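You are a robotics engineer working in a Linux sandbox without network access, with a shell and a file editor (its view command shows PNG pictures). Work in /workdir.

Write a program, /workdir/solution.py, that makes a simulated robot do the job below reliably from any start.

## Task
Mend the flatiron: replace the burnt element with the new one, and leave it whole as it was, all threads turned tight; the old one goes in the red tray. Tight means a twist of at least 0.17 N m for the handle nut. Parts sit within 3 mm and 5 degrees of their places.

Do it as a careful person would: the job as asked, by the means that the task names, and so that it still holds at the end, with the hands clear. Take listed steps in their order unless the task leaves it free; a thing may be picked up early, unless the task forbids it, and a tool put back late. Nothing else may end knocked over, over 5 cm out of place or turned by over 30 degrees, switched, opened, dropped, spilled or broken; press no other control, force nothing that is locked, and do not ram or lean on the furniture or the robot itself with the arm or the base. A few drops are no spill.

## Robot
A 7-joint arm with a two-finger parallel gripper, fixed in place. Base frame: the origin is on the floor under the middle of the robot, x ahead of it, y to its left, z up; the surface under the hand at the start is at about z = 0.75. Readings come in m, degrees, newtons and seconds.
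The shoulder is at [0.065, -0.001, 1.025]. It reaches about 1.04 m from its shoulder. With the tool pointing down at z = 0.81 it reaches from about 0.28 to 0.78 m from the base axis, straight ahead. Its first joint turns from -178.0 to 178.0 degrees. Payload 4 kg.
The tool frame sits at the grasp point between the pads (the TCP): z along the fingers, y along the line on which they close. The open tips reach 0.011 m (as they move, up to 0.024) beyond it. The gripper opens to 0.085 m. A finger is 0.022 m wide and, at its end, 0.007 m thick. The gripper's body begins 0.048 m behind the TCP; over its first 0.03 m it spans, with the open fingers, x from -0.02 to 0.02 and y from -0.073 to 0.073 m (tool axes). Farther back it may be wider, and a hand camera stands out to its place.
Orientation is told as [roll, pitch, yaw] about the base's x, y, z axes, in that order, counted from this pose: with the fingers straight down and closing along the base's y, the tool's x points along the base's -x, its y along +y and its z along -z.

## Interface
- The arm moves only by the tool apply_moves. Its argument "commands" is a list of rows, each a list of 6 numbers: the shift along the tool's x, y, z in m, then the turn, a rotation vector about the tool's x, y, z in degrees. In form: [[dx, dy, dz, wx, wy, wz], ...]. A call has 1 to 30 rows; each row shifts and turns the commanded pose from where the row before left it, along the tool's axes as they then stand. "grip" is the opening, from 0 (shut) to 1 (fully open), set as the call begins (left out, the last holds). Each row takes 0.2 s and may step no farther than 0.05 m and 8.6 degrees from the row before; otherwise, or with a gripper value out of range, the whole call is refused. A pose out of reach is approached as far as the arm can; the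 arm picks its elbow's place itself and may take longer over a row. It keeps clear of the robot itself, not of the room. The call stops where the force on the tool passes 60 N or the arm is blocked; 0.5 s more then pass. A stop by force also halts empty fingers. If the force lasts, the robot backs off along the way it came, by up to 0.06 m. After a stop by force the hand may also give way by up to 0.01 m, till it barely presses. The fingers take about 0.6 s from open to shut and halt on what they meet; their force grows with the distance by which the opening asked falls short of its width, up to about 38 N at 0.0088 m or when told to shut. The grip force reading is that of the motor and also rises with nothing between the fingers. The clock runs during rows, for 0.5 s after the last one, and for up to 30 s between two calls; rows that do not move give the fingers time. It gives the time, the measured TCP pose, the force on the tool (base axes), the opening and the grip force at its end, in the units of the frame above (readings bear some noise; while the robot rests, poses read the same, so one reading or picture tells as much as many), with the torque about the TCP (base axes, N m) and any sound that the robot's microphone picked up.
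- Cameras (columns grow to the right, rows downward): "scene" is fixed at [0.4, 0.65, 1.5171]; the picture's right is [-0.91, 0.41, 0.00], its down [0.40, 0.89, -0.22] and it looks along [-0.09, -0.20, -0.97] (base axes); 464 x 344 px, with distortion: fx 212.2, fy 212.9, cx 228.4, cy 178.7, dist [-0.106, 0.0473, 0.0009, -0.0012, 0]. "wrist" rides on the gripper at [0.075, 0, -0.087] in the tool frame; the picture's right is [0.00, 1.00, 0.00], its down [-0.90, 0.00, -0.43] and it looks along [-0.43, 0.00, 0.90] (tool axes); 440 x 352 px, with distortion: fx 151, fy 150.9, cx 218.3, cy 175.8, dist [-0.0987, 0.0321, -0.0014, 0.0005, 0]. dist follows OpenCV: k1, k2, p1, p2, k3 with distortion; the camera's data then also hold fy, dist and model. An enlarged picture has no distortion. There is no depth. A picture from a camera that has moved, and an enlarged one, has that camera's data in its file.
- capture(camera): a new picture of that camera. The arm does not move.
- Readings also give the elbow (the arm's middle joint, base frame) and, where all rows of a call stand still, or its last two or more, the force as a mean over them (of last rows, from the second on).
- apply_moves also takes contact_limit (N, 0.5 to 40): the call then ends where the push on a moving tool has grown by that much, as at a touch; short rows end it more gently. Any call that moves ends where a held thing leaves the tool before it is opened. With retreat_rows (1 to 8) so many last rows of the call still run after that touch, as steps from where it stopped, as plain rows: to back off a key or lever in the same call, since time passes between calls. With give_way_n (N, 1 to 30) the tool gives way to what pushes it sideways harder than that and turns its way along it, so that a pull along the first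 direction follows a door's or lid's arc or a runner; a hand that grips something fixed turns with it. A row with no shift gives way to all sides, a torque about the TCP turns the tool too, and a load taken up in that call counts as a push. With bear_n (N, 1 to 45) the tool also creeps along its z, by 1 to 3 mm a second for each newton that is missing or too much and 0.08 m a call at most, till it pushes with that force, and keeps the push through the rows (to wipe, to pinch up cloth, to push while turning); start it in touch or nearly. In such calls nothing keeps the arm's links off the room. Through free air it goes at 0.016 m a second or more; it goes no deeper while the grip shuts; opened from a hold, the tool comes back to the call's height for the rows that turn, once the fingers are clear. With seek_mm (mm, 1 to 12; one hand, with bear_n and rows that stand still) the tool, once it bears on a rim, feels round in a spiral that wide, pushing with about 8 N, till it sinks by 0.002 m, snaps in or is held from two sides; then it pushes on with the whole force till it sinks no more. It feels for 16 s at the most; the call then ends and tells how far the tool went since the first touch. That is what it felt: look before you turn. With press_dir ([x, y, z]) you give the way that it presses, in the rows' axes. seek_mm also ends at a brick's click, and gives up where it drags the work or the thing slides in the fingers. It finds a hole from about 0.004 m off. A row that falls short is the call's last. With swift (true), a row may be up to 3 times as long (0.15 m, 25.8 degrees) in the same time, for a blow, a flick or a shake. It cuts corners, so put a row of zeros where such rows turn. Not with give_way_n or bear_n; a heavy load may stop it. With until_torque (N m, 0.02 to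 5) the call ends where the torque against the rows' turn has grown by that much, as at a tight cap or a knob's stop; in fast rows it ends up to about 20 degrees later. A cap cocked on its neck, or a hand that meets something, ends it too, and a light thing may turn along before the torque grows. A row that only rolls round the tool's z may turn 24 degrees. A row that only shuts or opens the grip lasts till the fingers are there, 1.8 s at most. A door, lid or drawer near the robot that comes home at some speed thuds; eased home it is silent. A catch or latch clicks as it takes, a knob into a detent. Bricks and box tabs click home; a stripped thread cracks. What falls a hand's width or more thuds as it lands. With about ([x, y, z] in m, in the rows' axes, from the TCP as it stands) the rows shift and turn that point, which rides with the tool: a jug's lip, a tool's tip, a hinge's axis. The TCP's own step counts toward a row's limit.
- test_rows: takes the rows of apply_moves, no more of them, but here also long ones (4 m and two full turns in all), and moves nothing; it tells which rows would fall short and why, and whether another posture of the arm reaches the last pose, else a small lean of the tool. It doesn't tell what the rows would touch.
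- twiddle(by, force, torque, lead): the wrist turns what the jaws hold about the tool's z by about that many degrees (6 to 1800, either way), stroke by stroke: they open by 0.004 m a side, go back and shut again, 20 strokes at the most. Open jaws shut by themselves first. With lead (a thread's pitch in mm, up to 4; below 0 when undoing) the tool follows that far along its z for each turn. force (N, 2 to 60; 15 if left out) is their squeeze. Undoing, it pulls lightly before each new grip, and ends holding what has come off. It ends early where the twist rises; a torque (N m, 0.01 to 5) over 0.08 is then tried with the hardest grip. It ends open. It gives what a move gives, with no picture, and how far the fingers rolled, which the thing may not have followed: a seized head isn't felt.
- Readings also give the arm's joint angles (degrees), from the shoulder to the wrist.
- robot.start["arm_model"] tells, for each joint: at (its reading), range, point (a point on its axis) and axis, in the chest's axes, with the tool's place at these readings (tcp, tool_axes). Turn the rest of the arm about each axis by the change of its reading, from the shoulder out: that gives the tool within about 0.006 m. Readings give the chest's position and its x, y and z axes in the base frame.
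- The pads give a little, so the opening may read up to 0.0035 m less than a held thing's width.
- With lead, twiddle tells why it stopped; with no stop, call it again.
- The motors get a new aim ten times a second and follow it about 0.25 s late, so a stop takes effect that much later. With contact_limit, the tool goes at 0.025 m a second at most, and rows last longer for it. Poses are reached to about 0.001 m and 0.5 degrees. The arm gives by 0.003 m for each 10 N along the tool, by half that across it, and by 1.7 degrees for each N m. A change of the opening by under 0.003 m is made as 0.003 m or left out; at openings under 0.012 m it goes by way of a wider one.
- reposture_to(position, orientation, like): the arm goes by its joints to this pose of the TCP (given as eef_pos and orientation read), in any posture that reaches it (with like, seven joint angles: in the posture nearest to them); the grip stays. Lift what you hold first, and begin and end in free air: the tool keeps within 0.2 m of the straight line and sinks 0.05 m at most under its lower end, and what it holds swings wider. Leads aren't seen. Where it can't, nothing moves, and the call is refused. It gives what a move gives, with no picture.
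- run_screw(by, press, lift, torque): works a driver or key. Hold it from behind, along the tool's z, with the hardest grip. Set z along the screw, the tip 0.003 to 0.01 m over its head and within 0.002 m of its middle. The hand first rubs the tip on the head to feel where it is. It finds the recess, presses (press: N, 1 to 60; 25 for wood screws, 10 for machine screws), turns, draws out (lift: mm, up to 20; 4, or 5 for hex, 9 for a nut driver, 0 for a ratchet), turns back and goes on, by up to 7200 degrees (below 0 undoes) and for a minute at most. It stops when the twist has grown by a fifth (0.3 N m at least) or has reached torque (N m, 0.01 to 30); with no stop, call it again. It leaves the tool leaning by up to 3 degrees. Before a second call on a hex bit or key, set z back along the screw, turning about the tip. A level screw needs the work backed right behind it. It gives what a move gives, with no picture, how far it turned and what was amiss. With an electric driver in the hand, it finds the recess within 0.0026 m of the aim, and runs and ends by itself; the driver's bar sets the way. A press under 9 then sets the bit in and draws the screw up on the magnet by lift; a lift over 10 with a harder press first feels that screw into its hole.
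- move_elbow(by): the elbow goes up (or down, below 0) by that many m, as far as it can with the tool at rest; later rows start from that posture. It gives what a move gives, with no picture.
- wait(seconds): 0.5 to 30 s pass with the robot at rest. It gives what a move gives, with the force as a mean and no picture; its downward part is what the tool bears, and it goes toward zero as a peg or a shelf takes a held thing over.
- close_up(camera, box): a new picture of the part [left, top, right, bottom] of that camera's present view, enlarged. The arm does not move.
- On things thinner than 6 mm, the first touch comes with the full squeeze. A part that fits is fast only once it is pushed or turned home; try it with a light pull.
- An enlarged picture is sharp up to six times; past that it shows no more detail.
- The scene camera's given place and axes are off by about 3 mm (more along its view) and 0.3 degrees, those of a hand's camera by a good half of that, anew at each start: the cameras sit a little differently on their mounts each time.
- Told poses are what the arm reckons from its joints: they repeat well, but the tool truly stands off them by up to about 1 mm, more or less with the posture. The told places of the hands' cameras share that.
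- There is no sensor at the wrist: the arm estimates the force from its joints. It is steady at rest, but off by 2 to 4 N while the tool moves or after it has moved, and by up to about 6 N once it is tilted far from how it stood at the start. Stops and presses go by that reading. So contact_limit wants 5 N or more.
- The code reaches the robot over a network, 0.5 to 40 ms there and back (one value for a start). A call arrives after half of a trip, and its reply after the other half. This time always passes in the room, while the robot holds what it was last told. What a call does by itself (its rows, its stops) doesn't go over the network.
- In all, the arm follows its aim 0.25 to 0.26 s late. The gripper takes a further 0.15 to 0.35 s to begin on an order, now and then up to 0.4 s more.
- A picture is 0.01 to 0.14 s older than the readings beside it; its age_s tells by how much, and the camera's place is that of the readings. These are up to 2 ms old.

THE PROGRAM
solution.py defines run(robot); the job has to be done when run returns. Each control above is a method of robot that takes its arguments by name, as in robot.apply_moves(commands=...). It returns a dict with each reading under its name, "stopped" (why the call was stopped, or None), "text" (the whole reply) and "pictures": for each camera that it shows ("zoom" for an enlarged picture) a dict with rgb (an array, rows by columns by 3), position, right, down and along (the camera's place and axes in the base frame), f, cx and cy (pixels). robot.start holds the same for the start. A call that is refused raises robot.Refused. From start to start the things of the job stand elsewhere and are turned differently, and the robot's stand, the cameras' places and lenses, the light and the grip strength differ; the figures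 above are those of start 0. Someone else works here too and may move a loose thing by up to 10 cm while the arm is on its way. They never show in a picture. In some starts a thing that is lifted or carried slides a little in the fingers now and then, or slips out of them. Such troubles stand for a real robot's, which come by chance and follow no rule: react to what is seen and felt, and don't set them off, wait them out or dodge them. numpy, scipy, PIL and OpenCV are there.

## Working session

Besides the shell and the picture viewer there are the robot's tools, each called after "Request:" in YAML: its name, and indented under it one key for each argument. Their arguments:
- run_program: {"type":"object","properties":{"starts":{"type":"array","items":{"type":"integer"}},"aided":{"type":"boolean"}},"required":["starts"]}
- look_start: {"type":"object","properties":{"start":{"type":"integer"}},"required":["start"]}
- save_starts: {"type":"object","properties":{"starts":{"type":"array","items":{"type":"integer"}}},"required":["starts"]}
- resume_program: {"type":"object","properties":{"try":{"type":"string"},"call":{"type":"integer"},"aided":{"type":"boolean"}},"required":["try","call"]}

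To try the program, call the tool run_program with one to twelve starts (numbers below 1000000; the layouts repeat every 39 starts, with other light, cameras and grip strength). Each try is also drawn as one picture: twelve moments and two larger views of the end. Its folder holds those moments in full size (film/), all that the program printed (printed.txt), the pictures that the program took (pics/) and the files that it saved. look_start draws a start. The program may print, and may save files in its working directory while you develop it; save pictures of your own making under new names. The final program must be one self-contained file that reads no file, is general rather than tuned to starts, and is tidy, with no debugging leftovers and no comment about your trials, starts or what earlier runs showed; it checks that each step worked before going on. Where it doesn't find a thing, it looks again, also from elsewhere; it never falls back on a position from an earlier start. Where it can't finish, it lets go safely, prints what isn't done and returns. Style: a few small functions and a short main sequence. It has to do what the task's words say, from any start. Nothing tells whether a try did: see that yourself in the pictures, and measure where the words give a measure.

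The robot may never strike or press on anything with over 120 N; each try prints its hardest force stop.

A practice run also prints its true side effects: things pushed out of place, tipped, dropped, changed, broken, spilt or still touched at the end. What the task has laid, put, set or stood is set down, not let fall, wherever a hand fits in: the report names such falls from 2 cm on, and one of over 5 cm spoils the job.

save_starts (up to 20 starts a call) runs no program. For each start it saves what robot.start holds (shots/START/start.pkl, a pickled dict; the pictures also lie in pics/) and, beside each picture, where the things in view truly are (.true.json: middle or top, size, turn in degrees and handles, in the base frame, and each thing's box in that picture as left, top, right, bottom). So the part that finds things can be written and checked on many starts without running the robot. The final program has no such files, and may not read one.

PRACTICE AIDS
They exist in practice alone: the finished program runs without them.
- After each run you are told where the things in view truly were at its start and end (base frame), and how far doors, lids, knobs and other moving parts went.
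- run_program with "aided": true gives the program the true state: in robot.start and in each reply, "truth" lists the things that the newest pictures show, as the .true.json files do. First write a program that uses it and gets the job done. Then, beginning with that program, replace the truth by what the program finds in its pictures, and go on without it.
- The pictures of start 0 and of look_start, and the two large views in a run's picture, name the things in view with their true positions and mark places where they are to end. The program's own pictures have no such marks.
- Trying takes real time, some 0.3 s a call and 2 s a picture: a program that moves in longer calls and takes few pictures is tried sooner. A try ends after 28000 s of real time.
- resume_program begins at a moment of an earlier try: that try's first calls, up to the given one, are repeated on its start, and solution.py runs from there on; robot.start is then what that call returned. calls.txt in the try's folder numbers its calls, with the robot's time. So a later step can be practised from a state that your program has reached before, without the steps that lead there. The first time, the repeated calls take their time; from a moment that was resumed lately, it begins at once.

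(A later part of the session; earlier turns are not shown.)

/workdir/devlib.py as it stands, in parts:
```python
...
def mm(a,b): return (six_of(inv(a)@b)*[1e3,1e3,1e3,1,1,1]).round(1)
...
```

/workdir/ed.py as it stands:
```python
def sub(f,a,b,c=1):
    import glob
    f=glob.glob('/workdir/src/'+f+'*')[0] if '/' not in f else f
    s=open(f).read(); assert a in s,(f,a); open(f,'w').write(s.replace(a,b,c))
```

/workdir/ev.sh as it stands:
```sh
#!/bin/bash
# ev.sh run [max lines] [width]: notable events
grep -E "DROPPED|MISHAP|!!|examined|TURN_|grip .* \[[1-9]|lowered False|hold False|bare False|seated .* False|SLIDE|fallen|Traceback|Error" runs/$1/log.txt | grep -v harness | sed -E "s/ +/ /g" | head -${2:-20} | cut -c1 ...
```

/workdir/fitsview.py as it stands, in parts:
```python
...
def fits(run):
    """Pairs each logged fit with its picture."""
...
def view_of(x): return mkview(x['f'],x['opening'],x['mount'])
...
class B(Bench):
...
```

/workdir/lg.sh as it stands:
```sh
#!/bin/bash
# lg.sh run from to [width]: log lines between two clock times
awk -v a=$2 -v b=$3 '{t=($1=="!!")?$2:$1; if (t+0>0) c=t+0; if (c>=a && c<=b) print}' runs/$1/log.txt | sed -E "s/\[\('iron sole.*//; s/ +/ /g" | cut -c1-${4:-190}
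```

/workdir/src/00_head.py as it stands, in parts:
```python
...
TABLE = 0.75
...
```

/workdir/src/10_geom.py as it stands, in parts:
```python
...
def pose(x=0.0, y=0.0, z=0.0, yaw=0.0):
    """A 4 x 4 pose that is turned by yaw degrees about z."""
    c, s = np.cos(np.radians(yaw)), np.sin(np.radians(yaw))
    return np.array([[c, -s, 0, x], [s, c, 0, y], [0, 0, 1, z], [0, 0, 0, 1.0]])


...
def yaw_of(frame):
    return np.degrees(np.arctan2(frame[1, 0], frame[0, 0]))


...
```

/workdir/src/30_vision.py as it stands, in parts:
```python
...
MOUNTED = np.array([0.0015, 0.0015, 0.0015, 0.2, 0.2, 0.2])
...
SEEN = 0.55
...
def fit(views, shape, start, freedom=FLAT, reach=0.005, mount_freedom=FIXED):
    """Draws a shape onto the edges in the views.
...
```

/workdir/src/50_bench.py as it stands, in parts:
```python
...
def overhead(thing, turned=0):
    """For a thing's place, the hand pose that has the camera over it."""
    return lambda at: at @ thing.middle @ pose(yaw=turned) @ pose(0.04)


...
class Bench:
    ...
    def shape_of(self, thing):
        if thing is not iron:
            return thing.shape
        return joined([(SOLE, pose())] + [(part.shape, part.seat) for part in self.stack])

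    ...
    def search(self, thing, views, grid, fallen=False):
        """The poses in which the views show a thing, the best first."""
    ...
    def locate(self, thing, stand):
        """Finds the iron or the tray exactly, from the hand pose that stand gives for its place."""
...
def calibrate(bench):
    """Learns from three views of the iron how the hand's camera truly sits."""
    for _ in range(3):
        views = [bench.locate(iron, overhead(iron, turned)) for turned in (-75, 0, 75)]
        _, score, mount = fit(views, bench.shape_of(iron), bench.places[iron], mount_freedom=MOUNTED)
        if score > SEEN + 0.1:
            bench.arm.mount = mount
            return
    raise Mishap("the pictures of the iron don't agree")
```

Request:
run_program:
  starts: [4,7,9,10,11,14,15,17,18,19,23,25]
  aided: true

```text
start 4: the program ran to its end; ended at 996 s after 574 calls; force stops 0; side effects: none; picture: runs/025_start4/film.png
truly, at the start (base frame, m): iron soleplate middle [0.522, 0.462, 0.799], turned -128.0 degrees; iron hood middle [0.522, 0.463, 0.782], turned -128.0 degrees; iron handle middle [0.529, 0.471, 0.814], turned -128.0 degrees; new element middle [0.315, 0.527, 0.76], turned -37.0 degrees; handle nut middle [0.557, 0.507, 0.846], turned -128.0 degrees; handle nut middle [0.5, 0.435, 0.846], turned -128.0 degrees; red tray top [0.698, 0.303, 0.754], turned 101.0 degrees
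truly, at the end (base frame, m): iron soleplate middle [0.519, 0.458, 0.799], turned -128.0 degrees; iron hood middle [0.52, 0.459, 0.781], turned -128.0 degrees; iron handle middle [0.526, 0.467, 0.814], turned -128.0 degrees; handle nut middle [0.555, 0.503, 0.846], turned -152.0 degrees; handle nut middle [0.498, 0.431, 0.846], turned -141.0 degrees; burnt element middle [0.692, 0.304, 0.764], turned 10.0 degrees; red tray top [0.698, 0.303, 0.754], turned 101.0 degrees; red tray middle [0.698, 0.303, 0.764], turned -79.0 degrees; upturned basket middle [0.582, 0.787, 0.786], turned 150.0 degrees
the rear nut is tight at about 0.24 N m
the front nut is tight at about 0.56 N m
The iron is mended.

start 7: the program ran to its end; ended at 977 s after 554 calls; force stops 0; side effects: none; picture: runs/025_start7/film.png
truly, at the start (base frame, m): iron soleplate middle [0.399, 0.371, 0.799], turned 163.0 degrees; iron hood middle [0.4, 0.371, 0.782], turned 163.0 degrees; iron handle middle [0.41, 0.368, 0.814], turned 163.0 degrees; new element middle [0.197, 0.467, 0.76], turned 43.0 degrees; handle nut middle [0.454, 0.355, 0.846], turned 163.0 degrees; handle nut middle [0.366, 0.381, 0.846], turned 163.0 degrees; red tray top [0.612, 0.273, 0.754], turned 142.0 degrees; red tray middle [0.612, 0.273, 0.764], turned -38.0 degrees
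truly, at the end (base frame, m): iron soleplate middle [0.399, 0.371, 0.799], turned 163.0 degrees; iron hood middle [0.4, 0.371, 0.781], turned 163.0 degrees; iron handle middle [0.41, 0.369, 0.814], turned 163.0 degrees; handle nut middle [0.454, 0.354, 0.846], turned 103.0 degrees; handle nut middle [0.366, 0.381, 0.846], turned 153.0 degrees; burnt element middle [0.608, 0.269, 0.764], turned 52.0 degrees; red tray top [0.612, 0.273, 0.754], turned 142.0 degrees; red tray middle [0.612, 0.273, 0.764], turned -38.0 degrees; upturned basket middle [0.441, 0.716, 0.786], turned 150.0 degrees
the rear nut is tight at about 0.42 N m
the front nut is tight at about 0.47 N m
The iron is mended.

start 9: the program ran to its end; ended at 984 s after 551 calls; force stops 0; side effects: none; picture: runs/025_start9/film.png
truly, at the start (base frame, m): iron soleplate middle [0.457, 0.483, 0.799], turned -169.0 degrees; iron hood middle [0.457, 0.483, 0.782], turned -169.0 degrees; iron handle middle [0.467, 0.485, 0.814], turned -169.0 degrees; new element middle [0.304, 0.585, 0.76], turned 62.0 degrees; handle nut middle [0.512, 0.494, 0.846], turned -169.0 degrees; handle nut middle [0.422, 0.477, 0.846], turned -169.0 degrees; red tray top [0.603, 0.325, 0.754], turned 129.0 degrees; red tray middle [0.603, 0.325, 0.764], turned -51.0 degrees
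truly, at the end (base frame, m): iron soleplate middle [0.455, 0.483, 0.799], turned -170.0 degrees; iron hood middle [0.455, 0.484, 0.781], turned -170.0 degrees; iron handle middle [0.465, 0.486, 0.814], turned -170.0 degrees; handle nut middle [0.511, 0.494, 0.846], turned -174.0 degrees; handle nut middle [0.42, 0.477, 0.846], turned -179.0 degrees; burnt element middle [0.597, 0.322, 0.764], turned 39.0 degrees; red tray top [0.603, 0.325, 0.754], turned 129.0 degrees; red tray middle [0.603, 0.325, 0.764], turned -51.0 degrees; upturned basket middle [0.476, 0.823, 0.786], turned 150.0 degrees
the rear nut is tight at about 0.51 N m
the front nut is tight at about 0.39 N m
The iron is mended.

start 10: the program ran to its end; ended at 1064 s after 588 calls; force stops 0; side effects: none; picture: runs/025_start10/film.png
truly, at the start (base frame, m): iron soleplate middle [0.474, 0.509, 0.799], turned -102.0 degrees; iron hood middle [0.474, 0.509, 0.782], turned -102.0 degrees; iron handle middle [0.476, 0.52, 0.814], turned -102.0 degrees; new element middle [0.343, 0.657, 0.76], turned 15.0 degrees; handle nut middle [0.485, 0.565, 0.846], turned -102.0 degrees; handle nut middle [0.466, 0.475, 0.846], turned -102.0 degrees; red tray top [0.655, 0.34, 0.754], turned 136.0 degrees
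truly, at the end (base frame, m): iron soleplate middle [0.474, 0.505, 0.799], turned -102.0 degrees; iron hood middle [0.473, 0.506, 0.781], turned -102.0 degrees; iron handle middle [0.476, 0.516, 0.814], turned 78.0 degrees; handle nut middle [0.486, 0.561, 0.846], turned -121.0 degrees; handle nut middle [0.467, 0.471, 0.846], turned -115.0 degrees; burnt element middle [0.651, 0.336, 0.764], turned 46.0 degrees; red tray top [0.655, 0.34, 0.754], turned 136.0 degrees; red tray middle [0.655, 0.34, 0.764], turned -44.0 degrees
 630.5 #323 MISHAP the arm stopped in row 5: the held thing left the t
the rear nut is tight at about 0.42 N m
the front nut is tight at about 0.43 N m
The iron is mended.

start 11: the program ran to its end; ended at 986 s after 560 calls; force stops 0; side effects: none; picture: runs/025_start11/film.png
truly, at the start (base frame, m): iron soleplate middle [0.534, 0.438, 0.799], turned -144.0 degrees; iron hood middle [0.534, 0.438, 0.782], turned -144.0 degrees; iron handle middle [0.543, 0.444, 0.814], turned -144.0 degrees; new element middle [0.359, 0.574, 0.76], turned 52.0 degrees; handle nut middle [0.58, 0.472, 0.846], turned -144.0 degrees; handle nut middle [0.506, 0.417, 0.846], turned -144.0 degrees; red tray top [0.671, 0.31, 0.754], turned 147.0 degrees
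truly, at the end (base frame, m): iron soleplate middle [0.532, 0.434, 0.799], turned -144.0 degrees; iron hood middle [0.532, 0.435, 0.781], turned -144.0 degrees; iron handle middle [0.541, 0.44, 0.814], turned -144.0 degrees; handle nut middle [0.578, 0.468, 0.846], turned -153.0 degrees; handle nut middle [0.504, 0.413, 0.846], turned -153.0 degrees; burnt element middle [0.667, 0.306, 0.764], turned 56.0 degrees; red tray top [0.671, 0.31, 0.754], turned 147.0 degrees; red tray middle [0.671, 0.31, 0.764], turned -33.0 degrees; upturned basket middle [0.512, 0.787, 0.786], turned 150.0 degrees
the rear nut is tight at about 0.38 N m
the front nut is tight at about 0.37 N m
The iron is mended.

start 14: the program ran to its end; ended at 980 s after 562 calls; force stops 0; side effects: none; picture: runs/025_start14/film.png
truly, at the start (base frame, m): iron soleplate middle [0.45, 0.443, 0.799], turned -173.0 degrees; iron hood middle [0.451, 0.443, 0.782], turned -173.0 degrees; iron handle middle [0.461, 0.445, 0.814], turned -173.0 degrees; new element middle [0.169, 0.477, 0.76], turned 167.0 degrees; handle nut middle [0.507, 0.45, 0.846], turned -173.0 degrees; handle nut middle [0.415, 0.439, 0.846], turned -173.0 degrees; red tray top [0.592, 0.256, 0.754], turned 131.0 degrees; red tray middle [0.592, 0.256, 0.764], turned -49.0 degrees
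truly, at the end (base frame, m): iron soleplate middle [0.451, 0.443, 0.799], turned -173.0 degrees; iron hood middle [0.453, 0.444, 0.781], turned -173.0 degrees; iron handle middle [0.462, 0.445, 0.814], turned -173.0 degrees; handle nut middle [0.508, 0.45, 0.846], turned 178.0 degrees; handle nut middle [0.417, 0.439, 0.846], turned 175.0 degrees; burnt element middle [0.588, 0.252, 0.764], turned 40.0 degrees; red tray top [0.592, 0.256, 0.754], turned 131.0 degrees; red tray middle [0.592, 0.256, 0.764], turned -49.0 degrees; upturned basket middle [0.476, 0.752, 0.786], turned 150.0 degrees
 445.2 #226 MISHAP the arm stopped in row 8: the held thing left the t
the rear nut is tight at about 0.51 N m
the front nut is tight at about 0.49 N m
The iron is mended.

start 15: the program ran to its end; ended at 1004 s after 589 calls; force stops 0; side effects: none; picture: runs/025_start15/film.png
truly, at the start (base frame, m): iron soleplate middle [0.594, 0.375, 0.799], turned -154.0 degrees; iron hood middle [0.594, 0.375, 0.782], turned -154.0 degrees; iron handle middle [0.603, 0.38, 0.814], turned -154.0 degrees; new element middle [0.404, 0.456, 0.76], turned -6.0 degrees; handle nut middle [0.645, 0.4, 0.846], turned -154.0 degrees; handle nut middle [0.562, 0.36, 0.846], turned -154.0 degrees; red tray top [0.719, 0.244, 0.754], turned 126.0 degrees; red tray middle [0.719, 0.244, 0.764], turned -54.0 degrees
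truly, at the end (base frame, m): iron soleplate middle [0.591, 0.374, 0.799], turned -154.0 degrees; iron hood middle [0.592, 0.375, 0.781], turned -154.0 degrees; iron handle middle [0.601, 0.38, 0.814], turned -154.0 degrees; handle nut middle [0.643, 0.399, 0.846], turned -172.0 degrees; handle nut middle [0.56, 0.359, 0.846], turned -171.0 degrees; burnt element middle [0.714, 0.243, 0.764], turned 36.0 degrees; red tray top [0.719, 0.244, 0.754], turned 126.0 degrees; red tray middle [0.719, 0.244, 0.764], turned -54.0 degrees; upturned basket middle [0.582, 0.717, 0.786], turned 150.0 degrees
the rear nut is tight at about 0.52 N m
the front nut is tight at about 0.60 N m
The iron is mended.

start 17: the program ran to its end; ended at 1011 s after 576 calls; force stops 0; side effects: none; picture: runs/025_start17/film.png
truly, at the start (base frame, m): iron soleplate middle [0.5, 0.418, 0.799], turned -107.0 degrees; iron hood middle [0.5, 0.419, 0.782], turned -107.0 degrees; iron handle middle [0.503, 0.429, 0.814], turned -107.0 degrees; new element middle [0.201, 0.549, 0.76], turned 117.0 degrees; handle nut middle [0.516, 0.473, 0.846], turned -107.0 degrees; handle nut middle [0.49, 0.385, 0.846], turned -107.0 degrees; red tray top [0.714, 0.281, 0.754], turned 122.0 degrees
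truly, at the end (base frame, m): iron soleplate middle [0.5, 0.418, 0.799], turned -107.0 degrees; iron hood middle [0.499, 0.42, 0.781], turned -107.0 degrees; iron handle middle [0.502, 0.429, 0.814], turned -107.0 degrees; handle nut middle [0.516, 0.473, 0.846], turned -128.0 degrees; handle nut middle [0.489, 0.385, 0.846], turned -108.0 degrees; burnt element middle [0.71, 0.28, 0.764], turned 32.0 degrees; red tray top [0.714, 0.281, 0.754], turned 122.0 degrees; red tray middle [0.714, 0.281, 0.764], turned -58.0 degrees; upturned basket middle [0.547, 0.752, 0.786], turned 150.0 degrees
the rear nut is tight at about 0.38 N m
the front nut is tight at about 0.35 N m
The iron is mended.

start 18: the program ran to its end; ended at 77 s after 29 calls; force stops 0; side effects: none; picture: runs/025_start18/film.png
truly, at the start (base frame, m): iron soleplate middle [0.507, 0.419, 0.799], turned -126.0 degrees; iron hood middle [0.507, 0.419, 0.782], turned -126.0 degrees; iron handle middle [0.514, 0.428, 0.814], turned -126.0 degrees; new element middle [0.297, 0.544, 0.76], turned -39.0 degrees; handle nut middle [0.541, 0.465, 0.846], turned -126.0 degrees; handle nut middle [0.487, 0.391, 0.846], turned -126.0 degrees; red tray top [0.654, 0.293, 0.754], turned 130.0 degrees; red tray middle [0.654, 0.293, 0.764], turned -50.0 degrees
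truly, at the end (base frame, m): iron soleplate middle [0.507, 0.419, 0.799], turned -126.0 degrees; iron hood middle [0.507, 0.419, 0.782], turned -126.0 degrees; iron handle middle [0.514, 0.428, 0.814], turned -126.0 degrees; new element middle [0.297, 0.544, 0.76], turned -39.0 degrees; handle nut middle [0.541, 0.465, 0.846], turned -126.0 degrees; handle nut middle [0.487, 0.391, 0.846], turned -126.0 degrees; red tray top [0.654, 0.293, 0.754], turned 130.0 degrees; red tray middle [0.654, 0.293, 0.764], turned -50.0 degrees
  74.5 #27 MISHAP the pictures of the iron don't agree
Stopped: the pictures of the iron don't agree. Not done: the whole job

start 19: the program ran to its end; ended at 1049 s after 590 calls; force stops 0; side effects: none; picture: runs/025_start19/film.png
truly, at the start (base frame, m): iron soleplate middle [0.574, 0.419, 0.799], turned -128.0 degrees; iron hood middle [0.574, 0.419, 0.782], turned -128.0 degrees; iron handle middle [0.581, 0.427, 0.814], turned -128.0 degrees; new element middle [0.46, 0.533, 0.76], turned 15.0 degrees; handle nut middle [0.609, 0.464, 0.846], turned -128.0 degrees; handle nut middle [0.553, 0.391, 0.846], turned -128.0 degrees; red tray top [0.743, 0.321, 0.754], turned 114.0 degrees
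truly, at the end (base frame, m): iron soleplate middle [0.573, 0.417, 0.799], turned -128.0 degrees; iron hood middle [0.573, 0.417, 0.781], turned -128.0 degrees; iron handle middle [0.579, 0.426, 0.814], turned -128.0 degrees; handle nut middle [0.608, 0.462, 0.846], turned -148.0 degrees; handle nut middle [0.551, 0.389, 0.846], turned -144.0 degrees; burnt element middle [0.738, 0.316, 0.764], turned 25.0 degrees; red tray top [0.743, 0.321, 0.754], turned 114.0 degrees; red tray middle [0.743, 0.321, 0.764], turned -66.0 degrees
the rear nut is tight at about 0.32 N m
the front nut is tight at about 0.46 N m
The iron is mended.

start 23: the program ran to its end; ended at 996 s after 574 calls; force stops 0; side effects: none; picture: runs/025_start23/film.png
truly, at the start (base frame, m): iron soleplate middle [0.505, 0.385, 0.799], turned -172.0 degrees; iron hood middle [0.505, 0.385, 0.782], turned -172.0 degrees; iron handle middle [0.516, 0.386, 0.814], turned -172.0 degrees; new element middle [0.212, 0.555, 0.76], turned -34.0 degrees; handle nut middle [0.561, 0.393, 0.846], turned -172.0 degrees; handle nut middle [0.47, 0.38, 0.846], turned -172.0 degrees; red tray top [0.69, 0.294, 0.754], turned 136.0 degrees
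truly, at the end (base frame, m): iron soleplate middle [0.505, 0.384, 0.799], turned -172.0 degrees; iron hood middle [0.506, 0.385, 0.781], turned -172.0 degrees; iron handle middle [0.515, 0.386, 0.814], turned -172.0 degrees; handle nut middle [0.561, 0.392, 0.846], turned 163.0 degrees; handle nut middle [0.47, 0.379, 0.846], turned 158.0 degrees; burnt element middle [0.689, 0.292, 0.764], turned 46.0 degrees; red tray top [0.69, 0.294, 0.754], turned 136.0 degrees; red tray middle [0.69, 0.294, 0.764], turned -44.0 degrees; upturned basket middle [0.547, 0.752, 0.786], turned 150.0 degrees
the rear nut is tight at about 0.43 N m
the front nut is tight at about 0.35 N m
The iron is mended.

start 25: the program ran to its end; ended at 986 s after 579 calls; force stops 0; side effects: none; picture: runs/025_start25/film.png
truly, at the start (base frame, m): iron soleplate middle [0.408, 0.514, 0.799], turned -88.0 degrees; iron hood middle [0.408, 0.515, 0.782], turned -88.0 degrees; iron handle middle [0.408, 0.525, 0.814], turned -88.0 degrees; new element middle [0.183, 0.605, 0.76], turned -46.0 degrees; handle nut middle [0.406, 0.571, 0.846], turned -88.0 degrees; handle nut middle [0.409, 0.479, 0.846], turned -88.0 degrees; red tray top [0.582, 0.371, 0.754], turned 150.0 degrees
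truly, at the end (base frame, m): iron soleplate middle [0.408, 0.514, 0.799], turned -89.0 degrees; iron hood middle [0.407, 0.515, 0.781], turned -89.0 degrees; iron handle middle [0.407, 0.525, 0.814], turned -89.0 degrees; handle nut middle [0.407, 0.571, 0.846], turned -92.0 degrees; handle nut middle [0.409, 0.479, 0.846], turned -102.0 degrees; burnt element middle [0.579, 0.367, 0.764], turned 60.0 degrees; red tray top [0.582, 0.371, 0.754], turned 150.0 degrees; red tray middle [0.582, 0.371, 0.764], turned -30.0 degrees; upturned basket middle [0.476, 0.823, 0.786], turned 150.0 degrees
 350.8 #168 MISHAP the arm stopped in row 13: the held thing left the 
the rear nut is tight at about 0.30 N m
the front nut is tight at about 0.31 N m
The iron is mended.
```

```bash
cd /workdir; cut -c1-200 runs/025_start18/log.txt; for s in 10 14 25; do echo == $s; bash ev.sh 025_start$s 12; done; ls runs/025_start18/pics
```

```text
   0.0 #0   search iron 1  1 (0.5092 0.4288 0.7501 y-125.5 t0.0) cpu 6.5 
  21.8 #9   search iron 3  1 (0.5168 0.4325 0.7478 y-126.2 t0.2) cpu 8.9 
  21.8 #9   search new element 3  1 (0.2937 0.5538 0.7480 y-39.4 t0.0) cpu 2.5 
  21.8 #9   search red tray 3  1 (0.6590 0.2964 0.7459 y40.2 t0.2) cpu 2.0 
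  40.4 #11      fit ['FLAT'] score 0.86 moved 2.3 2.9 0.8 0.3 -0.0 0.1 (0.5178 0.4289 0.7508 y-126.0 t0.3) 
  43.6 #13      fit ['FLAT'] score 0.87 moved -0.2 -4.5 0.8 0.1 0.1 -0.0 (0.5143 0.4317 0.7508 y-126.0 t0.1) 
  46.8 #15      fit ['FLAT'] score 0.82 moved 3.3 -1.9 1.0 -0.1 0.0 0.0 (0.5108 0.4301 0.7510 y-126.0 t0.1) 
  46.8 #15      fit ['FLAT'] score 0.51 moved 0.4 1.0 0.2 -0.0 0.1 -0.1 (0.5114 0.4291 0.7502 y-126.1 t0.1) mount -1.0 0.2 0.8 -0.1 0.1 0.0
  52.7 #17      fit ['FLAT'] score 0.85 moved -2.2 5.9 0.7 0.2 0.0 -0.0 (0.5169 0.4284 0.7507 y-126.0 t0.2) 
  57.5 #19      fit ['FLAT'] score 0.87 moved -0.9 -4.0 0.9 0.1 0.1 -0.0 (0.5143 0.4315 0.7509 y-126.0 t0.1) 
  60.8 #21      fit ['FLAT'] score 0.84 moved 3.3 -1.7 1.2 -0.1 0.0 0.0 (0.5109 0.4299 0.7512 y-126.0 t0.1) 
  60.8 #21      fit ['FLAT'] score 0.55 moved -0.0 1.6 0.2 -0.0 0.1 -0.1 (0.5123 0.4290 0.7502 y-126.1 t0.1) mount -0.2 0.7 1.3 -0.1 0.1 0.1
  66.6 #23      fit ['FLAT'] score 0.86 moved -2.4 5.8 0.6 0.2 0.0 -0.0 (0.5171 0.4284 0.7506 y-126.0 t0.2) 
  71.3 #25      fit ['FLAT'] score 0.88 moved -1.0 -4.1 1.0 0.1 0.1 -0.0 (0.5144 0.4317 0.7510 y-126.0 t0.1) 
  74.5 #27      fit ['FLAT'] score 0.83 moved 3.4 -2.1 1.1 -0.1 0.0 0.1 (0.5107 0.4302 0.7511 y-126.0 t0.1) 
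  74.5 #27      fit ['FLAT'] score 0.52 moved 0.4 1.4 0.2 -0.2 0.1 -0.1 (0.5116 0.4291 0.7502 y-126.1 t0.2) mount -0.5 1.1 1.3 0.0 0.1 0.0
  74.5 #27 MISHAP the pictures of the iron don't agree
Stopped: the pictures of the iron don't agree. Not done: the whole job.
  74.5 #27 LEAVE_HOLD None real 149
== 10
 45.8 #15 SLIDE_IRON (0.4751 0.4565 0.7500 y-101.9 t0.0) None real 114
 !! 630.5 #323 apply_moves n6 {} p[0.5068, 0.2891, 0.8928] o[0.0, 0.3, 150.2] F[0.9, 0.1, 0.4] M[-0.01, 0.26, 0.0] w0.0 q3 -26.4 q7 -77.6 stopped in row 5: the held thing left the tool; the commanded 
 630.5 #323 MISHAP the arm stopped in row 5: the held thing left the tool
 640.2 #332 search handle 3 fallen 19 (0.5017 0.2911 0.7516 y152.2 t0.9) (0.5021 0.2906 0.7514 y-27.8 t0.5) (0.5021 0.2907 0.7514 y-27.8 t0.5) cpu 35.5 [([0.502, 0.29, 0.775], 152.0, 0), ([0.587, 0.4,
 640.2 #332 examined handle True (0.5017 0.2911 0.7500 y152.2 t0.0)
1044.0 #574 SLIDE_IRON (0.4754 0.5194 0.7500 y-101.9 t0.0) None real 1725
== 14
 !! 445.2 #226 apply_moves n19 {'contact_limit': 12} p[0.5355, 0.4533, 0.8256] o[0.0, -0.1, 7.1] F[0.3, -0.1, -2.0] M[0.03, -0.02, -0.04] w0.0 q3 -63.9 q7 118.7 stopped in row 8: the held thing left t
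 445.2 #226 MISHAP the arm stopped in row 8: the held thing left the tool
== 25
 !! 350.8 #168 apply_moves n13 {'contact_limit': 12} p[0.4081, 0.5244, 0.911] o[0.1, 0.0, -88.7] F[0.7, -1.5, -1.4] M[0.27, -0.07, -0.01] w0.0 q3 -59.6 q7 11.3 stopped in row 13: the held thing left t
 350.8 #168 MISHAP the arm stopped in row 13: the held thing left the tool
000_scene.json
000_scene.png
000_wrist.json
000_wrist.png
005_zoom.json
005_zoom.png
008_zoom.json
008_zoom.png
012_zoom.json
012_zoom.png
015_zoom.json
015_zoom.png
017_zoom.json
017_zoom.png
020_zoom.json
020_zoom.png
023_zoom.json
023_zoom.png
025_zoom.json
025_zoom.png
028_zoom.json
028_zoom.png
031_zoom.json
031_zoom.png
033_zoom.json
033_zoom.png
036_zoom.json
036_zoom.png
```

```bash
cd /workdir && python3 - <<'E'
from ed import sub
sub('50','''    for _ in range(3):
        views = [bench.locate(iron, overhead(iron, turned)) for turned in (-75, 0, 75)]
        _, score, mount = fit(views, bench.shape_of(iron), bench.places[iron], mount_freedom=MOUNTED)
        if score > SEEN + 0.1:
            bench.arm.mount = mount
            return
''','''    for _ in range(3):
        views, places = zip(*[(bench.locate(iron, overhead(iron, turned)), bench.places[iron]) for turned in (-75, 0, 75)])
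        rates = np.vstack([np.c_[np.eye(2), -view.camera[:2, :3]] for view in views])
        x, y, *shift = np.linalg.lstsq(rates, np.concatenate([at[:2, 3] for at in places]), rcond=0.01)[0]
        for view in views:
            view.camera = view.camera @ pose(*shift)
        _, score, mount = fit(views, bench.shape_of(iron), pose(x, y, TABLE, yaw_of(places[1])), mount_freedom=MOUNTED)
        if score > SEEN + 0.1:
            bench.arm.mount = pose(*shift) @ mount
            return
''')
E
cat > t28.py <<'E'
from fitsview import *
b=B(); b.stack=[burnt, plate, hood, handle]+nuts; sh=b.shape_of(iron)
for run in sorted(glob.glob('runs/02[345]*')):
    if not os.path.exists(run+'/state.pkl'): continue
    F=fits(run)
    if len(F)<4: continue
    views=[view_of(x) for x in F[:3]]; places=[x['end'] for x in F[:3]]
    _,s0,m0=fit(views,sh,pose(*places[2][:2,3],TABLE,yaw_of(places[2])),mount_freedom=MOUNTED)
    rates = np.vstack([np.c_[np.eye(2), -view.camera[:2, :3]] for view in views])
    x, y, *shift = np.linalg.lstsq(rates, np.concatenate([at[:2, 3] for at in places]), rcond=0.01)[0]
    for view in views: view.camera = view.camera @ pose(*shift)
    at,s1,m1=fit(views,sh,pose(x,y,TABLE,yaw_of(places[1])),mount_freedom=MOUNTED)
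    print(run[5:],'single %.2f old %.2f new %.2f'%(np.mean([x['score'] for x in F[:3]]),s0,s1),mm(np.eye(4),m0),mm(np.eye(4),pose(*shift)@m1),(np.array(shift)*1e3).round(1))
E
python3 t28.py
```

```text
023_start39 single 0.82 old 0.82 new 0.82 [-0.4  0.7  0.6  0.1  0.   0. ] [-0.5  0.8  0.6  0.1  0.1  0. ] [-0.2  0.6  0. ]
023_start41 single 0.85 old 0.84 new 0.84 [-2.2 -1.1 -0.9 -0.   0.   0. ] [-2.3 -1.  -1.2 -0.   0.1  0. ] [-1.9 -0.4 -2. ]
023_start47 single 0.83 old 0.83 new 0.83 [-0.4  0.6 -1.8  0.  -0.   0. ] [-0.5  0.6 -1.8  0.  -0.   0. ] [-0.5 -0.5  0.1]
023_start52 single 0.56 old 0.63 new 0.62 [-0.   1.5 -3.5  0.1  0.1  0. ] [352.7 -55.2 -31.2   0.    0.1   0. ] [352.8 -56.7 -27.9]
023_start60 single 0.85 old 0.85 new 0.85 [-0.7  0.1 -1.5 -0.1 -0.1 -0. ] [-0.7  0.2 -1.6 -0.1 -0.  -0. ] [-0.9  0.1 -0.6]
024_start40 single 0.84 old 0.84 new 0.84 [-0.6 -0.1 -0.6 -0.  -0.  -0. ] [-0.6 -0.1 -0.7 -0.  -0.  -0. ] [-0.7  0.1 -0.9]
024_start41 single 0.85 old 0.84 new 0.84 [-2.2 -1.1 -0.9 -0.  -0.   0. ] [-2.3 -1.3 -0.8 -0.   0.   0. ] [-2.2 -1.4  0.1]
024_start44 single 0.80 old 0.81 new 0.80 [-0.5  0.5 -1.8  0.2  0.1  0.1] [-0.5  0.5 -2.   0.2  0.1  0.1] [-0.1 -0.7 -1.2]
024_start55 single 0.84 old 0.83 new 0.83 [-1.1  1.4 -0.2  0.  -0.1  0. ] [-1.2  1.4 -0.2  0.  -0.   0. ] [-1.3  1.   0.4]
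024_start63 single 0.85 old 0.81 new 0.81 [ 1.4  0.3  0.5  0.  -0.2 -0.1] [ 1.4  0.2  0.6  0.  -0.2 -0.1] [0.2 0.  1. ]
024_start71 single 0.80 old 0.79 new 0.80 [-0.2  1.3 -0.2  0.  -0.  -0. ] [-0.3  1.4 -0.4  0.  -0.  -0. ] [-0.4  1.3 -0.3]
025_start10 single 0.87 old 0.87 new 0.87 [0.1 0.8 0.1 0.  0.  0. ] [0.2 0.7 0.4 0.1 0.  0. ] [ 0.2 -0.   1.6]
025_start11 single 0.81 old 0.82 new 0.81 [ 1.4  0.2 -2.9  0.1  0.  -0. ] [ 1.5  0.2 -3.1  0.1 -0.  -0. ] [ 1.4 -1.2 -1.1]
025_start14 single 0.88 old 0.86 new 0.87 [ 1.2  1.3  0.2  0.   0.  -0. ] [ 1.3  1.5 -0.2  0.  -0.  -0. ] [ 1.1  1.9 -1.5]
025_start15 single 0.88 old 0.88 new 0.88 [-0.1  0.9  1.   0.   0.1  0. ] [-0.1  0.9  1.   0.   0.1  0. ] [0.4 1.1 0.4]
025_start17 single 0.78 old 0.79 new 0.80 [ 0.3  1.  -5.9  0.1 -0.  -0. ] [ 0.3  0.9 -5.8  0.1 -0.  -0. ] [ 0.1 -2.2  0.3]
025_start18 single 0.85 old 0.51 new 0.83 [-0.9  0.2  0.8 -0.1  0.1  0. ] [ 1.8  1.7  2.  -0.2 -0.   0. ] [1.6 2.8 1.5]
025_start19 single 0.85 old 0.85 new 0.85 [1.2 0.5 1.  0.1 0.1 0. ] [1.3 0.7 0.8 0.1 0.1 0. ] [ 1.6  1.1 -1. ]
025_start23 single 0.86 old 0.86 new 0.86 [0.1 1.  0.1 0.1 0.1 0.1] [0.1 0.9 0.3 0.1 0.1 0.1] [0.4 0.1 1.3]
025_start25 single 0.86 old 0.86 new 0.85 [-0.6  0.6 -0.3  0.1  0.   0. ] [-0.6  0.5 -0.1  0.1  0.   0. ] [-0.6 -0.5  0.9]
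025_start4 single 0.83 old 0.82 new 0.83 [ 1.7 -0.5  1.8  0.   0.1  0. ] [ 1.8 -0.5  1.8  0.   0.1  0. ] [2.1 0.2 0.1]
025_start7 single 0.85 old 0.84 new 0.84 [ 0.9 -0.8 -0.7  0.1  0.1 -0. ] [ 1.  -0.8 -0.6  0.1  0.1  0. ] [ 1.2 -1.5  0.1]
025_start9 single 0.87 old 0.84 new 0.85 [-1.3 -0.5 -0.4  0.  -0.1 -0. ] [-1.4 -0.6 -0.3  0.  -0.  -0. ] [-1.5 -0.9  0. ]
```

```bash
cd /workdir && grep -E "final stroke|tight" runs/025_start{4,7,17,25}/log.txt | cut -c1-120; n=$(grep -m1 "final stroke [0-9]" runs/025_start4/log.txt | awk '{print $2}' | tr -d '#'); awk -v n=$n '{k=substr($2,2)+0; if (k>n-24 && k<=n+2) print}' runs/025_start4/moves.txt | sed -E 's/p\[.*\] F/F/' | cut -c1-130; bash lg.sh 025_start10 625 660
```

```text
runs/025_start4/log.txt: 797.8 #436   final stroke 0.27 twist -97
runs/025_start4/log.txt:the rear nut is tight at about 0.24 N m
runs/025_start4/log.txt: 957.0 #541   final stroke None twist -98
runs/025_start4/log.txt: 971.5 #555   final stroke 0.31666666666666665 twist 40
runs/025_start4/log.txt:the front nut is tight at about 0.56 N m
runs/025_start7/log.txt: 795.0 #428   final stroke None twist -97
runs/025_start7/log.txt: 809.5 #442   final stroke 0.38999999999999996 twist 40
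runs/025_start7/log.txt:the rear nut is tight at about 0.42 N m
runs/025_start7/log.txt: 969.7 #547   final stroke 0.4533333333333333 twist -97
runs/025_start7/log.txt:the front nut is tight at about 0.47 N m
runs/025_start17/log.txt: 817.2 #435   final stroke None twist -98
runs/025_start17/log.txt: 831.6 #449   final stroke 0.31 twist 40
runs/025_start17/log.txt:the rear nut is tight at about 0.38 N m
runs/025_start17/log.txt: 988.9 #554   final stroke None twist -97
runs/025_start17/log.txt:1003.8 #569   final stroke 0.27666666666666667 twist 35
runs/025_start17/log.txt:the front nut is tight at about 0.35 N m
runs/025_start25/log.txt: 791.8 #436   final stroke None twist -98
runs/025_start25/log.txt: 807.3 #451   final stroke 0.3233333333333333 twist 34
runs/025_start25/log.txt:the rear nut is tight at about 0.30 N m
runs/025_start25/log.txt: 965.0 #557   final stroke None twist -97
runs/025_start25/log.txt: 979.2 #571   final stroke 0.31333333333333335 twist 40
runs/025_start25/log.txt:the front nut is tight at about 0.31 N m
780.7 #413 apply_moves n1 {} F[1.5, 1.3, 0.7] M[-0.03, -0.44, -0.04] w0.0245 q3 -42.6 q7 24.0  
781.4 #414 apply_moves n1 {} F[1.4, 1.3, 0.3] M[-0.24, -0.15, -0.13] w0.0245 q3 -41.5 q7 18.5  
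782.1 #415 apply_moves n1 {} F[2.0, 1.8, -0.7] M[-0.13, -0.14, 0.09] w0.0241 q3 -40.2 q7 12.8  
782.8 #416 apply_moves n1 {} F[3.8, 1.4, -0.7] M[-0.01, -0.13, 0.14] w0.0241 q3 -39.1 q7 7.2  
783.6 #417 apply_moves n1 {} F[2.2, 1.6, -1.2] M[-0.03, -0.34, 0.03] w0.0241 q3 -37.9 q7 1.6  
784.3 #418 apply_moves n1 {} F[3.3, 1.6, -1.6] M[-0.14, -0.15, 0.07] w0.0241 q3 -36.7 q7 -3.9  
785.0 #419 apply_moves n1 {} F[2.7, 0.4, 0.5] M[0.22, -0.01, -0.02] w0.0241 q3 -35.5 q7 -9.6  
785.8 #420 apply_moves n1 {} F[1.4, 1.1, 0.6] M[-0.06, -0.35, 0.07] w0.0241 q3 -34.3 q7 -14.9  
786.5 #421 apply_moves n1 {} F[2.9, -0.6, 0.3] M[0.33, -0.08, 0.07] w0.0241 q3 -33.0 q7 -20.4  
787.2 #422 apply_moves n1 {} F[0.3, 0.3, 0.2] M[0.04, -0.45, 0.21] w0.0241 q3 -33.8 q7 -26.5  
787.9 #423 apply_moves n1 {} F[2.0, 0.3, -0.1] M[0.04, -0.26, 0.16] w0.0245 q3 -32.5 q7 -32.2  
788.6 #424 apply_moves n1 {} F[2.6, -0.4, 0.2] M[0.1, -0.1, 0.32] w0.0245 q3 -31.3 q7 -37.8  
789.3 #425 apply_moves n1 {} F[2.0, 0.6, -0.2] M[-0.05, -0.32, 0.08] w0.0245 q3 -30.1 q7 -43.2  
790.0 #426 apply_moves n1 {} F[2.9, 1.3, 0.4] M[-0.2, -0.2, 0.04] w0.0245 q3 -28.8 q7 -48.8  
790.7 #427 apply_moves n1 {} F[0.8, -1.0, -0.2] M[-0.1, -0.25, 0.22] w0.0245 q3 -27.7 q7 -53.8  
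791.4 #428 apply_moves n1 {} F[0.9, -1.7, -0.6] M[-0.05, -0.55, 0.24] w0.0245 q3 -26.3 q7 -59.7  
792.9 #429 apply_moves n1 {} F[2.0, -1.8, -1.7] M[0.13, -0.04, 0.11] w0.0245 q3 -25.0 q7 -65.2  
793.6 #430 apply_moves n1 {} F[1.5, -1.1, -1.3] M[0.07, 0.09, 0.2] w0.0245 q3 -23.8 q7 -70.6  
794.3 #431 apply_moves n1 {} F[-0.4, 0.1, -0.5] M[-0.3, -0.15, 0.25] w0.0248 q3 -22.6 q7 -75.8  
795.0 #432 apply_moves n1 {} F[0.0, -1.9, -2.9] M[0.05, -0.29, 0.07] w0.0248 q3 -21.2 q7 -81.7  
795.7 #433 apply_moves n1 {} F[1.2, -0.1, 1.1] M[-0.13, -0.19, 0.08] w0.0248 q3 -19.8 q7 -87.4  
796.4 #434 apply_moves n1 {} F[-1.1, -0.3, 1.1] M[0.09, -0.2, -0.12] w0.0248 q3 -20.3 q7 -93.5  
797.1 #435 apply_moves n1 {} F[-0.9, -0.3, 2.2] M[-0.17, -0.4, 0.08] w0.0241 q3 -19.1 q7 -98.7  
797.8 #436 apply_moves n1 {} F[-1.1, 0.3, 2.1] M[-0.12, -0.28, 0.18] w0.0245 q3 -17.9 q7 -104.0  
799.7 #437 apply_moves n1 {'grip': 0.4294117647058824} F[-1.4, 0.4, 1.5] M[-0.27, -0.26, 0.03] w0.0364 q3 -17.5 q7 -104.9  
800.8 #438 apply_moves n1 {'grip': 0.5929411764705882} F[-1.5, 0.4, 1.4] M[-0.25, -0.29, -0.04] w0.0503 q3 -17.5 q7 -104.9  
 !! 630.5 #323 apply_moves n6 {} p[0.5068, 0.2891, 0.8928] o[0.0, 0.3, 150.2] F[0.9, 0.1, 0.4] M[-0.01, 0.26, 0.0] w0.0 q3 -26.4 q7 -77.6 stopped in row 5: the held thing left the tool; the 
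 630.5 #323 MISHAP the arm stopped in row 5: the held thing left the tool
the arm stopped in row 5: the held thing left the tool
 630.5 #323 LEAVE_HOLD handle real 1053
 633.5 #326 PICK_UP handle None real 1056
 640.2 #332 search handle 3 fallen 19 (0.5017 0.2911 0.7516 y152.2 t0.9) (0.5021 0.2906 0.7514 y-27.8 t0.5) (0.5021 0.2907 0.7514 y-27.8 t0.5) cpu 35.5 [([0.502, 0.29, 0.775], 152.0, 0), ([0
 640.2 #332 examined handle True (0.5017 0.2911 0.7500 y152.2 t0.0)
 640.2 #332 grip handle [0] hand (0.5017 0.2911 0.8085 y-27.8 t0.0) twist 119
```

```bash
cd /workdir && cat > t29.py <<'E'
import sys,re,glob,numpy as np
for run in sys.argv[1:]:
    L=[l for l in open(run+'/moves.txt') if 'apply_moves' in l]
    N={int(l.split()[1][1:]):l for l in L}
    ends=[int(l.split()[1][1:]) for l in open(run+'/log.txt') if 'final stroke' in l and 'None' not in l]
    for e in ends:
        seq=[N[k] for k in range(e-58,e+1) if k in N]
        M=[float(re.search(r'M\[.*?, .*?, (.*?)\]',l)[1]) for l in seq]; W=[float(re.search(r' w([\d.]+)',l)[1]) for l in seq]
        S=[' n1 {}' in l for l in seq]
        print(run[9:],' '.join(('%d'%round(m*100)) if s else '|' for m,s in zip(M,S)))
E
python3 t29.py runs/025_start{4,7,9,17,25}; grep -n "angle\|yaw" shots/7/pics/000_scene.true.json | head -3; ls runs/025_start7
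```

```text
start4 | | | -12 | | | | -16 | | | | 10 | | | | -15 | | | | 14 | | -18 0 8 15 -17 -4 -13 -3 -8 -4 -13 9 14 3 7 -2 7 7 21 16 32 8 4 22 24 11 20 25 7 8 -12 8 18
start4 | | | | -9 | | | | 4 | | -17 1 -14 -8 7 11 8 0 3 6 -8 -3 2 -7 6 18 17 10 17 21 11 27 17 0 6 26 14 21 13 15 17 19 9 | -15 | | 47 12 -6 -9 -3 30 14 18 8 12
start7 | | | | 10 | | | | 5 | | 10 26 14 6 13 5 10 6 7 22 27 11 13 19 31 14 26 20 17 29 26 22 16 19 22 36 27 34 27 23 18 15 22 | 9 | | 12 18 24 37 41 22 18 -5 29 39
start7 | | | -6 | | | | 4 | | | | 6 | | | | 1 | | | | 5 | | 0 8 -5 12 0 3 4 22 25 10 20 17 9 13 17 5 11 28 11 16 33 29 30 39 28 38 49 48 32 25 8 30 37
start9 | | | | 12 | | | | -4 | | | | 1 | | | | -18 | | | | 6 | | 0 10 -1 15 -15 0 -2 10 30 21 5 9 27 22 22 37 30 10 17 18 7 15 23 29 32 26 39 28 25 13 17 27
start9 3 | | | | -9 | | | | -1 | | -18 0 12 6 -3 5 13 6 2 22 16 16 16 30 30 12 7 7 11 23 11 16 30 38 28 34 40 36 20 31 9 6 32 | 2 | | 15 0 24 40 12 3 9 34 24
start17 | | | | -13 | | | | -5 | | 1 4 8 7 -1 8 6 9 8 11 2 11 4 4 9 10 21 12 23 11 14 8 23 23 20 32 33 38 43 16 12 6 15 | -10 | | 12 11 18 29 34 26 11 4 28 30
start17 | | | -3 | | | | -13 | | -3 -2 -9 1 6 5 -5 7 17 10 3 -2 13 16 0 0 15 24 12 18 17 15 17 29 32 22 28 50 41 30 26 20 5 | -9 | | 11 6 6 12 30 29 6 -6 3 22 24
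start25 | | | -2 | | | | 6 | | 6 10 3 15 12 6 16 7 17 18 27 15 5 19 18 13 15 7 13 36 40 33 27 15 27 32 27 34 13 31 31 30 4 | 4 | | 16 17 8 3 41 14 18 6 11 22 34
start25 | | | | -7 | | | | -11 | | -9 -11 -10 -1 0 17 6 9 -9 -11 6 2 6 5 9 18 15 30 12 18 14 20 22 17 23 9 18 16 32 32 41 35 21 | -12 | | 24 19 18 20 17 37 33 20 1 11
1:{"time_s": 0.0, "things": [{"name": "iron soleplate", "centre": [0.399, 0.371, 0.799], "size": [0.2, 0.104, 0.098], "yaw": 163.0, "tilt": 0, "foot_top_z": [0.75, 0.847], "box": [236, 191, 271, 239]}, {"name": "iron hood", "centre": [0.4, 0.371, 0.782], "size": [0.197, 0.102, 0.042], "yaw": 163.0, "tilt": 0, "foot_top_z": [0.76, 0.803], "box": [236, 182, 271, 239]}, {"name": "iron handle", "centre": [0.41, 0.368, 0.814], "size": [0.12, 0.024, 0.05], "yaw": 163.0, "tilt": 0, "foot_top_z": [0.789, 0.839], "box": [249, 191, 268, 224]}, {"name": "new element", "centre": [0.197, 0.467, 0.76], "size": [0.168, 0.082, 0.02], "yaw": 43.0, "tilt": 0, "foot_top_z": [0.75, 0.77], "box": [248, 265, 299, 293]}, {"name": "handle nut", "centre": [0.454, 0.355, 0.846], "size": [0.025, 0.025, 0.014], "yaw": 163.0, "tilt": 0, "foot_top_z": [0.839, 0.853], "box": [251, 188, 259, 196]}, {"name": "handle nut", "centre": [0.366, 0.381, 0.846], "size": [0.025, 0.025, 0.014], "yaw": 163.0, "tilt": 0, "foot_top_z": [0.839, 0.853], "box": [262, 216, 270, 224]}, {"name": "red tray", "top": [0.612, 0.273, 0.754], "size": [0.12, 0.21], "yaw": 142.0}, {"name": "red tray", "centre": [0.612, 0.273, 0.764], "size": [0.13, 0.22, 0.028], "yaw": -38.0, "tilt": 0, "foot_top_z": [0.75, 0.778], "box": [214, 134, 273, 169]}]}
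calls.txt
film
film.png
log.txt
moves.txt
pics
printed.txt
solution.py
state.pkl
```

```bash
cd /workdir && ls runs exp; head -c 600 runs/025_start7/calls.txt; grep -l "nut" runs/0[01]*/printed.txt | head -30
```

```text
exp:
debug.py
e1.py
e2.py
e3.py
e4.py
e5.py

runs:
002_start1
004_start12
005_start12
006_start12
007_start12
008_start12
009_start12
010_start12
011_start12
012_start12
013_start12
014_start12
015_start1
015_start13
015_start3
015_start8
016_start1
016_start2
016_start22
016_start35
016_start5
016_start6
017_start39
017_start40
017_start41
017_start44
017_start47
017_start52
017_start55
017_start59
017_start60
017_start63
017_start71
017_start75
018_start39
018_start40
018_start41
018_start44
018_start47
018_start59
019_start39
019_start40
019_start41
019_start44
019_start47
019_start59
019_start60
019_start63
019_start71
019_start75
020_start59
021_start40
021_start41
021_start44
021_start59
021_start60
021_start63
022_start39
022_start40
022_start47
022_start52
023_start39
023_start41
023_start47
023_start52
023_start60
024_start40
024_start41
024_start44
024_start55
024_start59
024_start63
024_start71
024_start75
025_start10
025_start11
025_start14
025_start15
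025_start17
025_start18
025_start19
025_start23
025_start25
025_start4
025_start7
025_start9
1 8.0 s apply_moves
2 15.9 s reposture_to
3 15.9 s close_up
4 16.6 s apply_moves
5 18.7 s reposture_to
6 18.7 s close_up
7 19.5 s apply_moves
8 21.7 s reposture_to
9 21.7 s close_up
10 42.6 s apply_moves
11 42.7 s close_up
12 45.7 s apply_moves
13 45.8 s close_up
14 48.9 s apply_moves
15 49.0 s close_up
16 58.6 s apply_moves
17 58.7 s close_up
18 65.5 s apply_moves
19 66.6 s apply_moves
20 66.7 s close_up
21 70.0 s apply_moves
22 70.7 s apply_moves
23 72.3 s apply_moves
24 73.6 s apply_moves
25 77.0 s apply_moves
26 78.2 s apply_moves
27 81.3 s apply_moves
28 82.0 s apply_moves
29 83.1 s applyruns/004_start12/printed.txt
runs/006_start12/printed.txt
runs/011_start12/printed.txt
runs/012_start12/printed.txt
runs/018_start41/printed.txt
```

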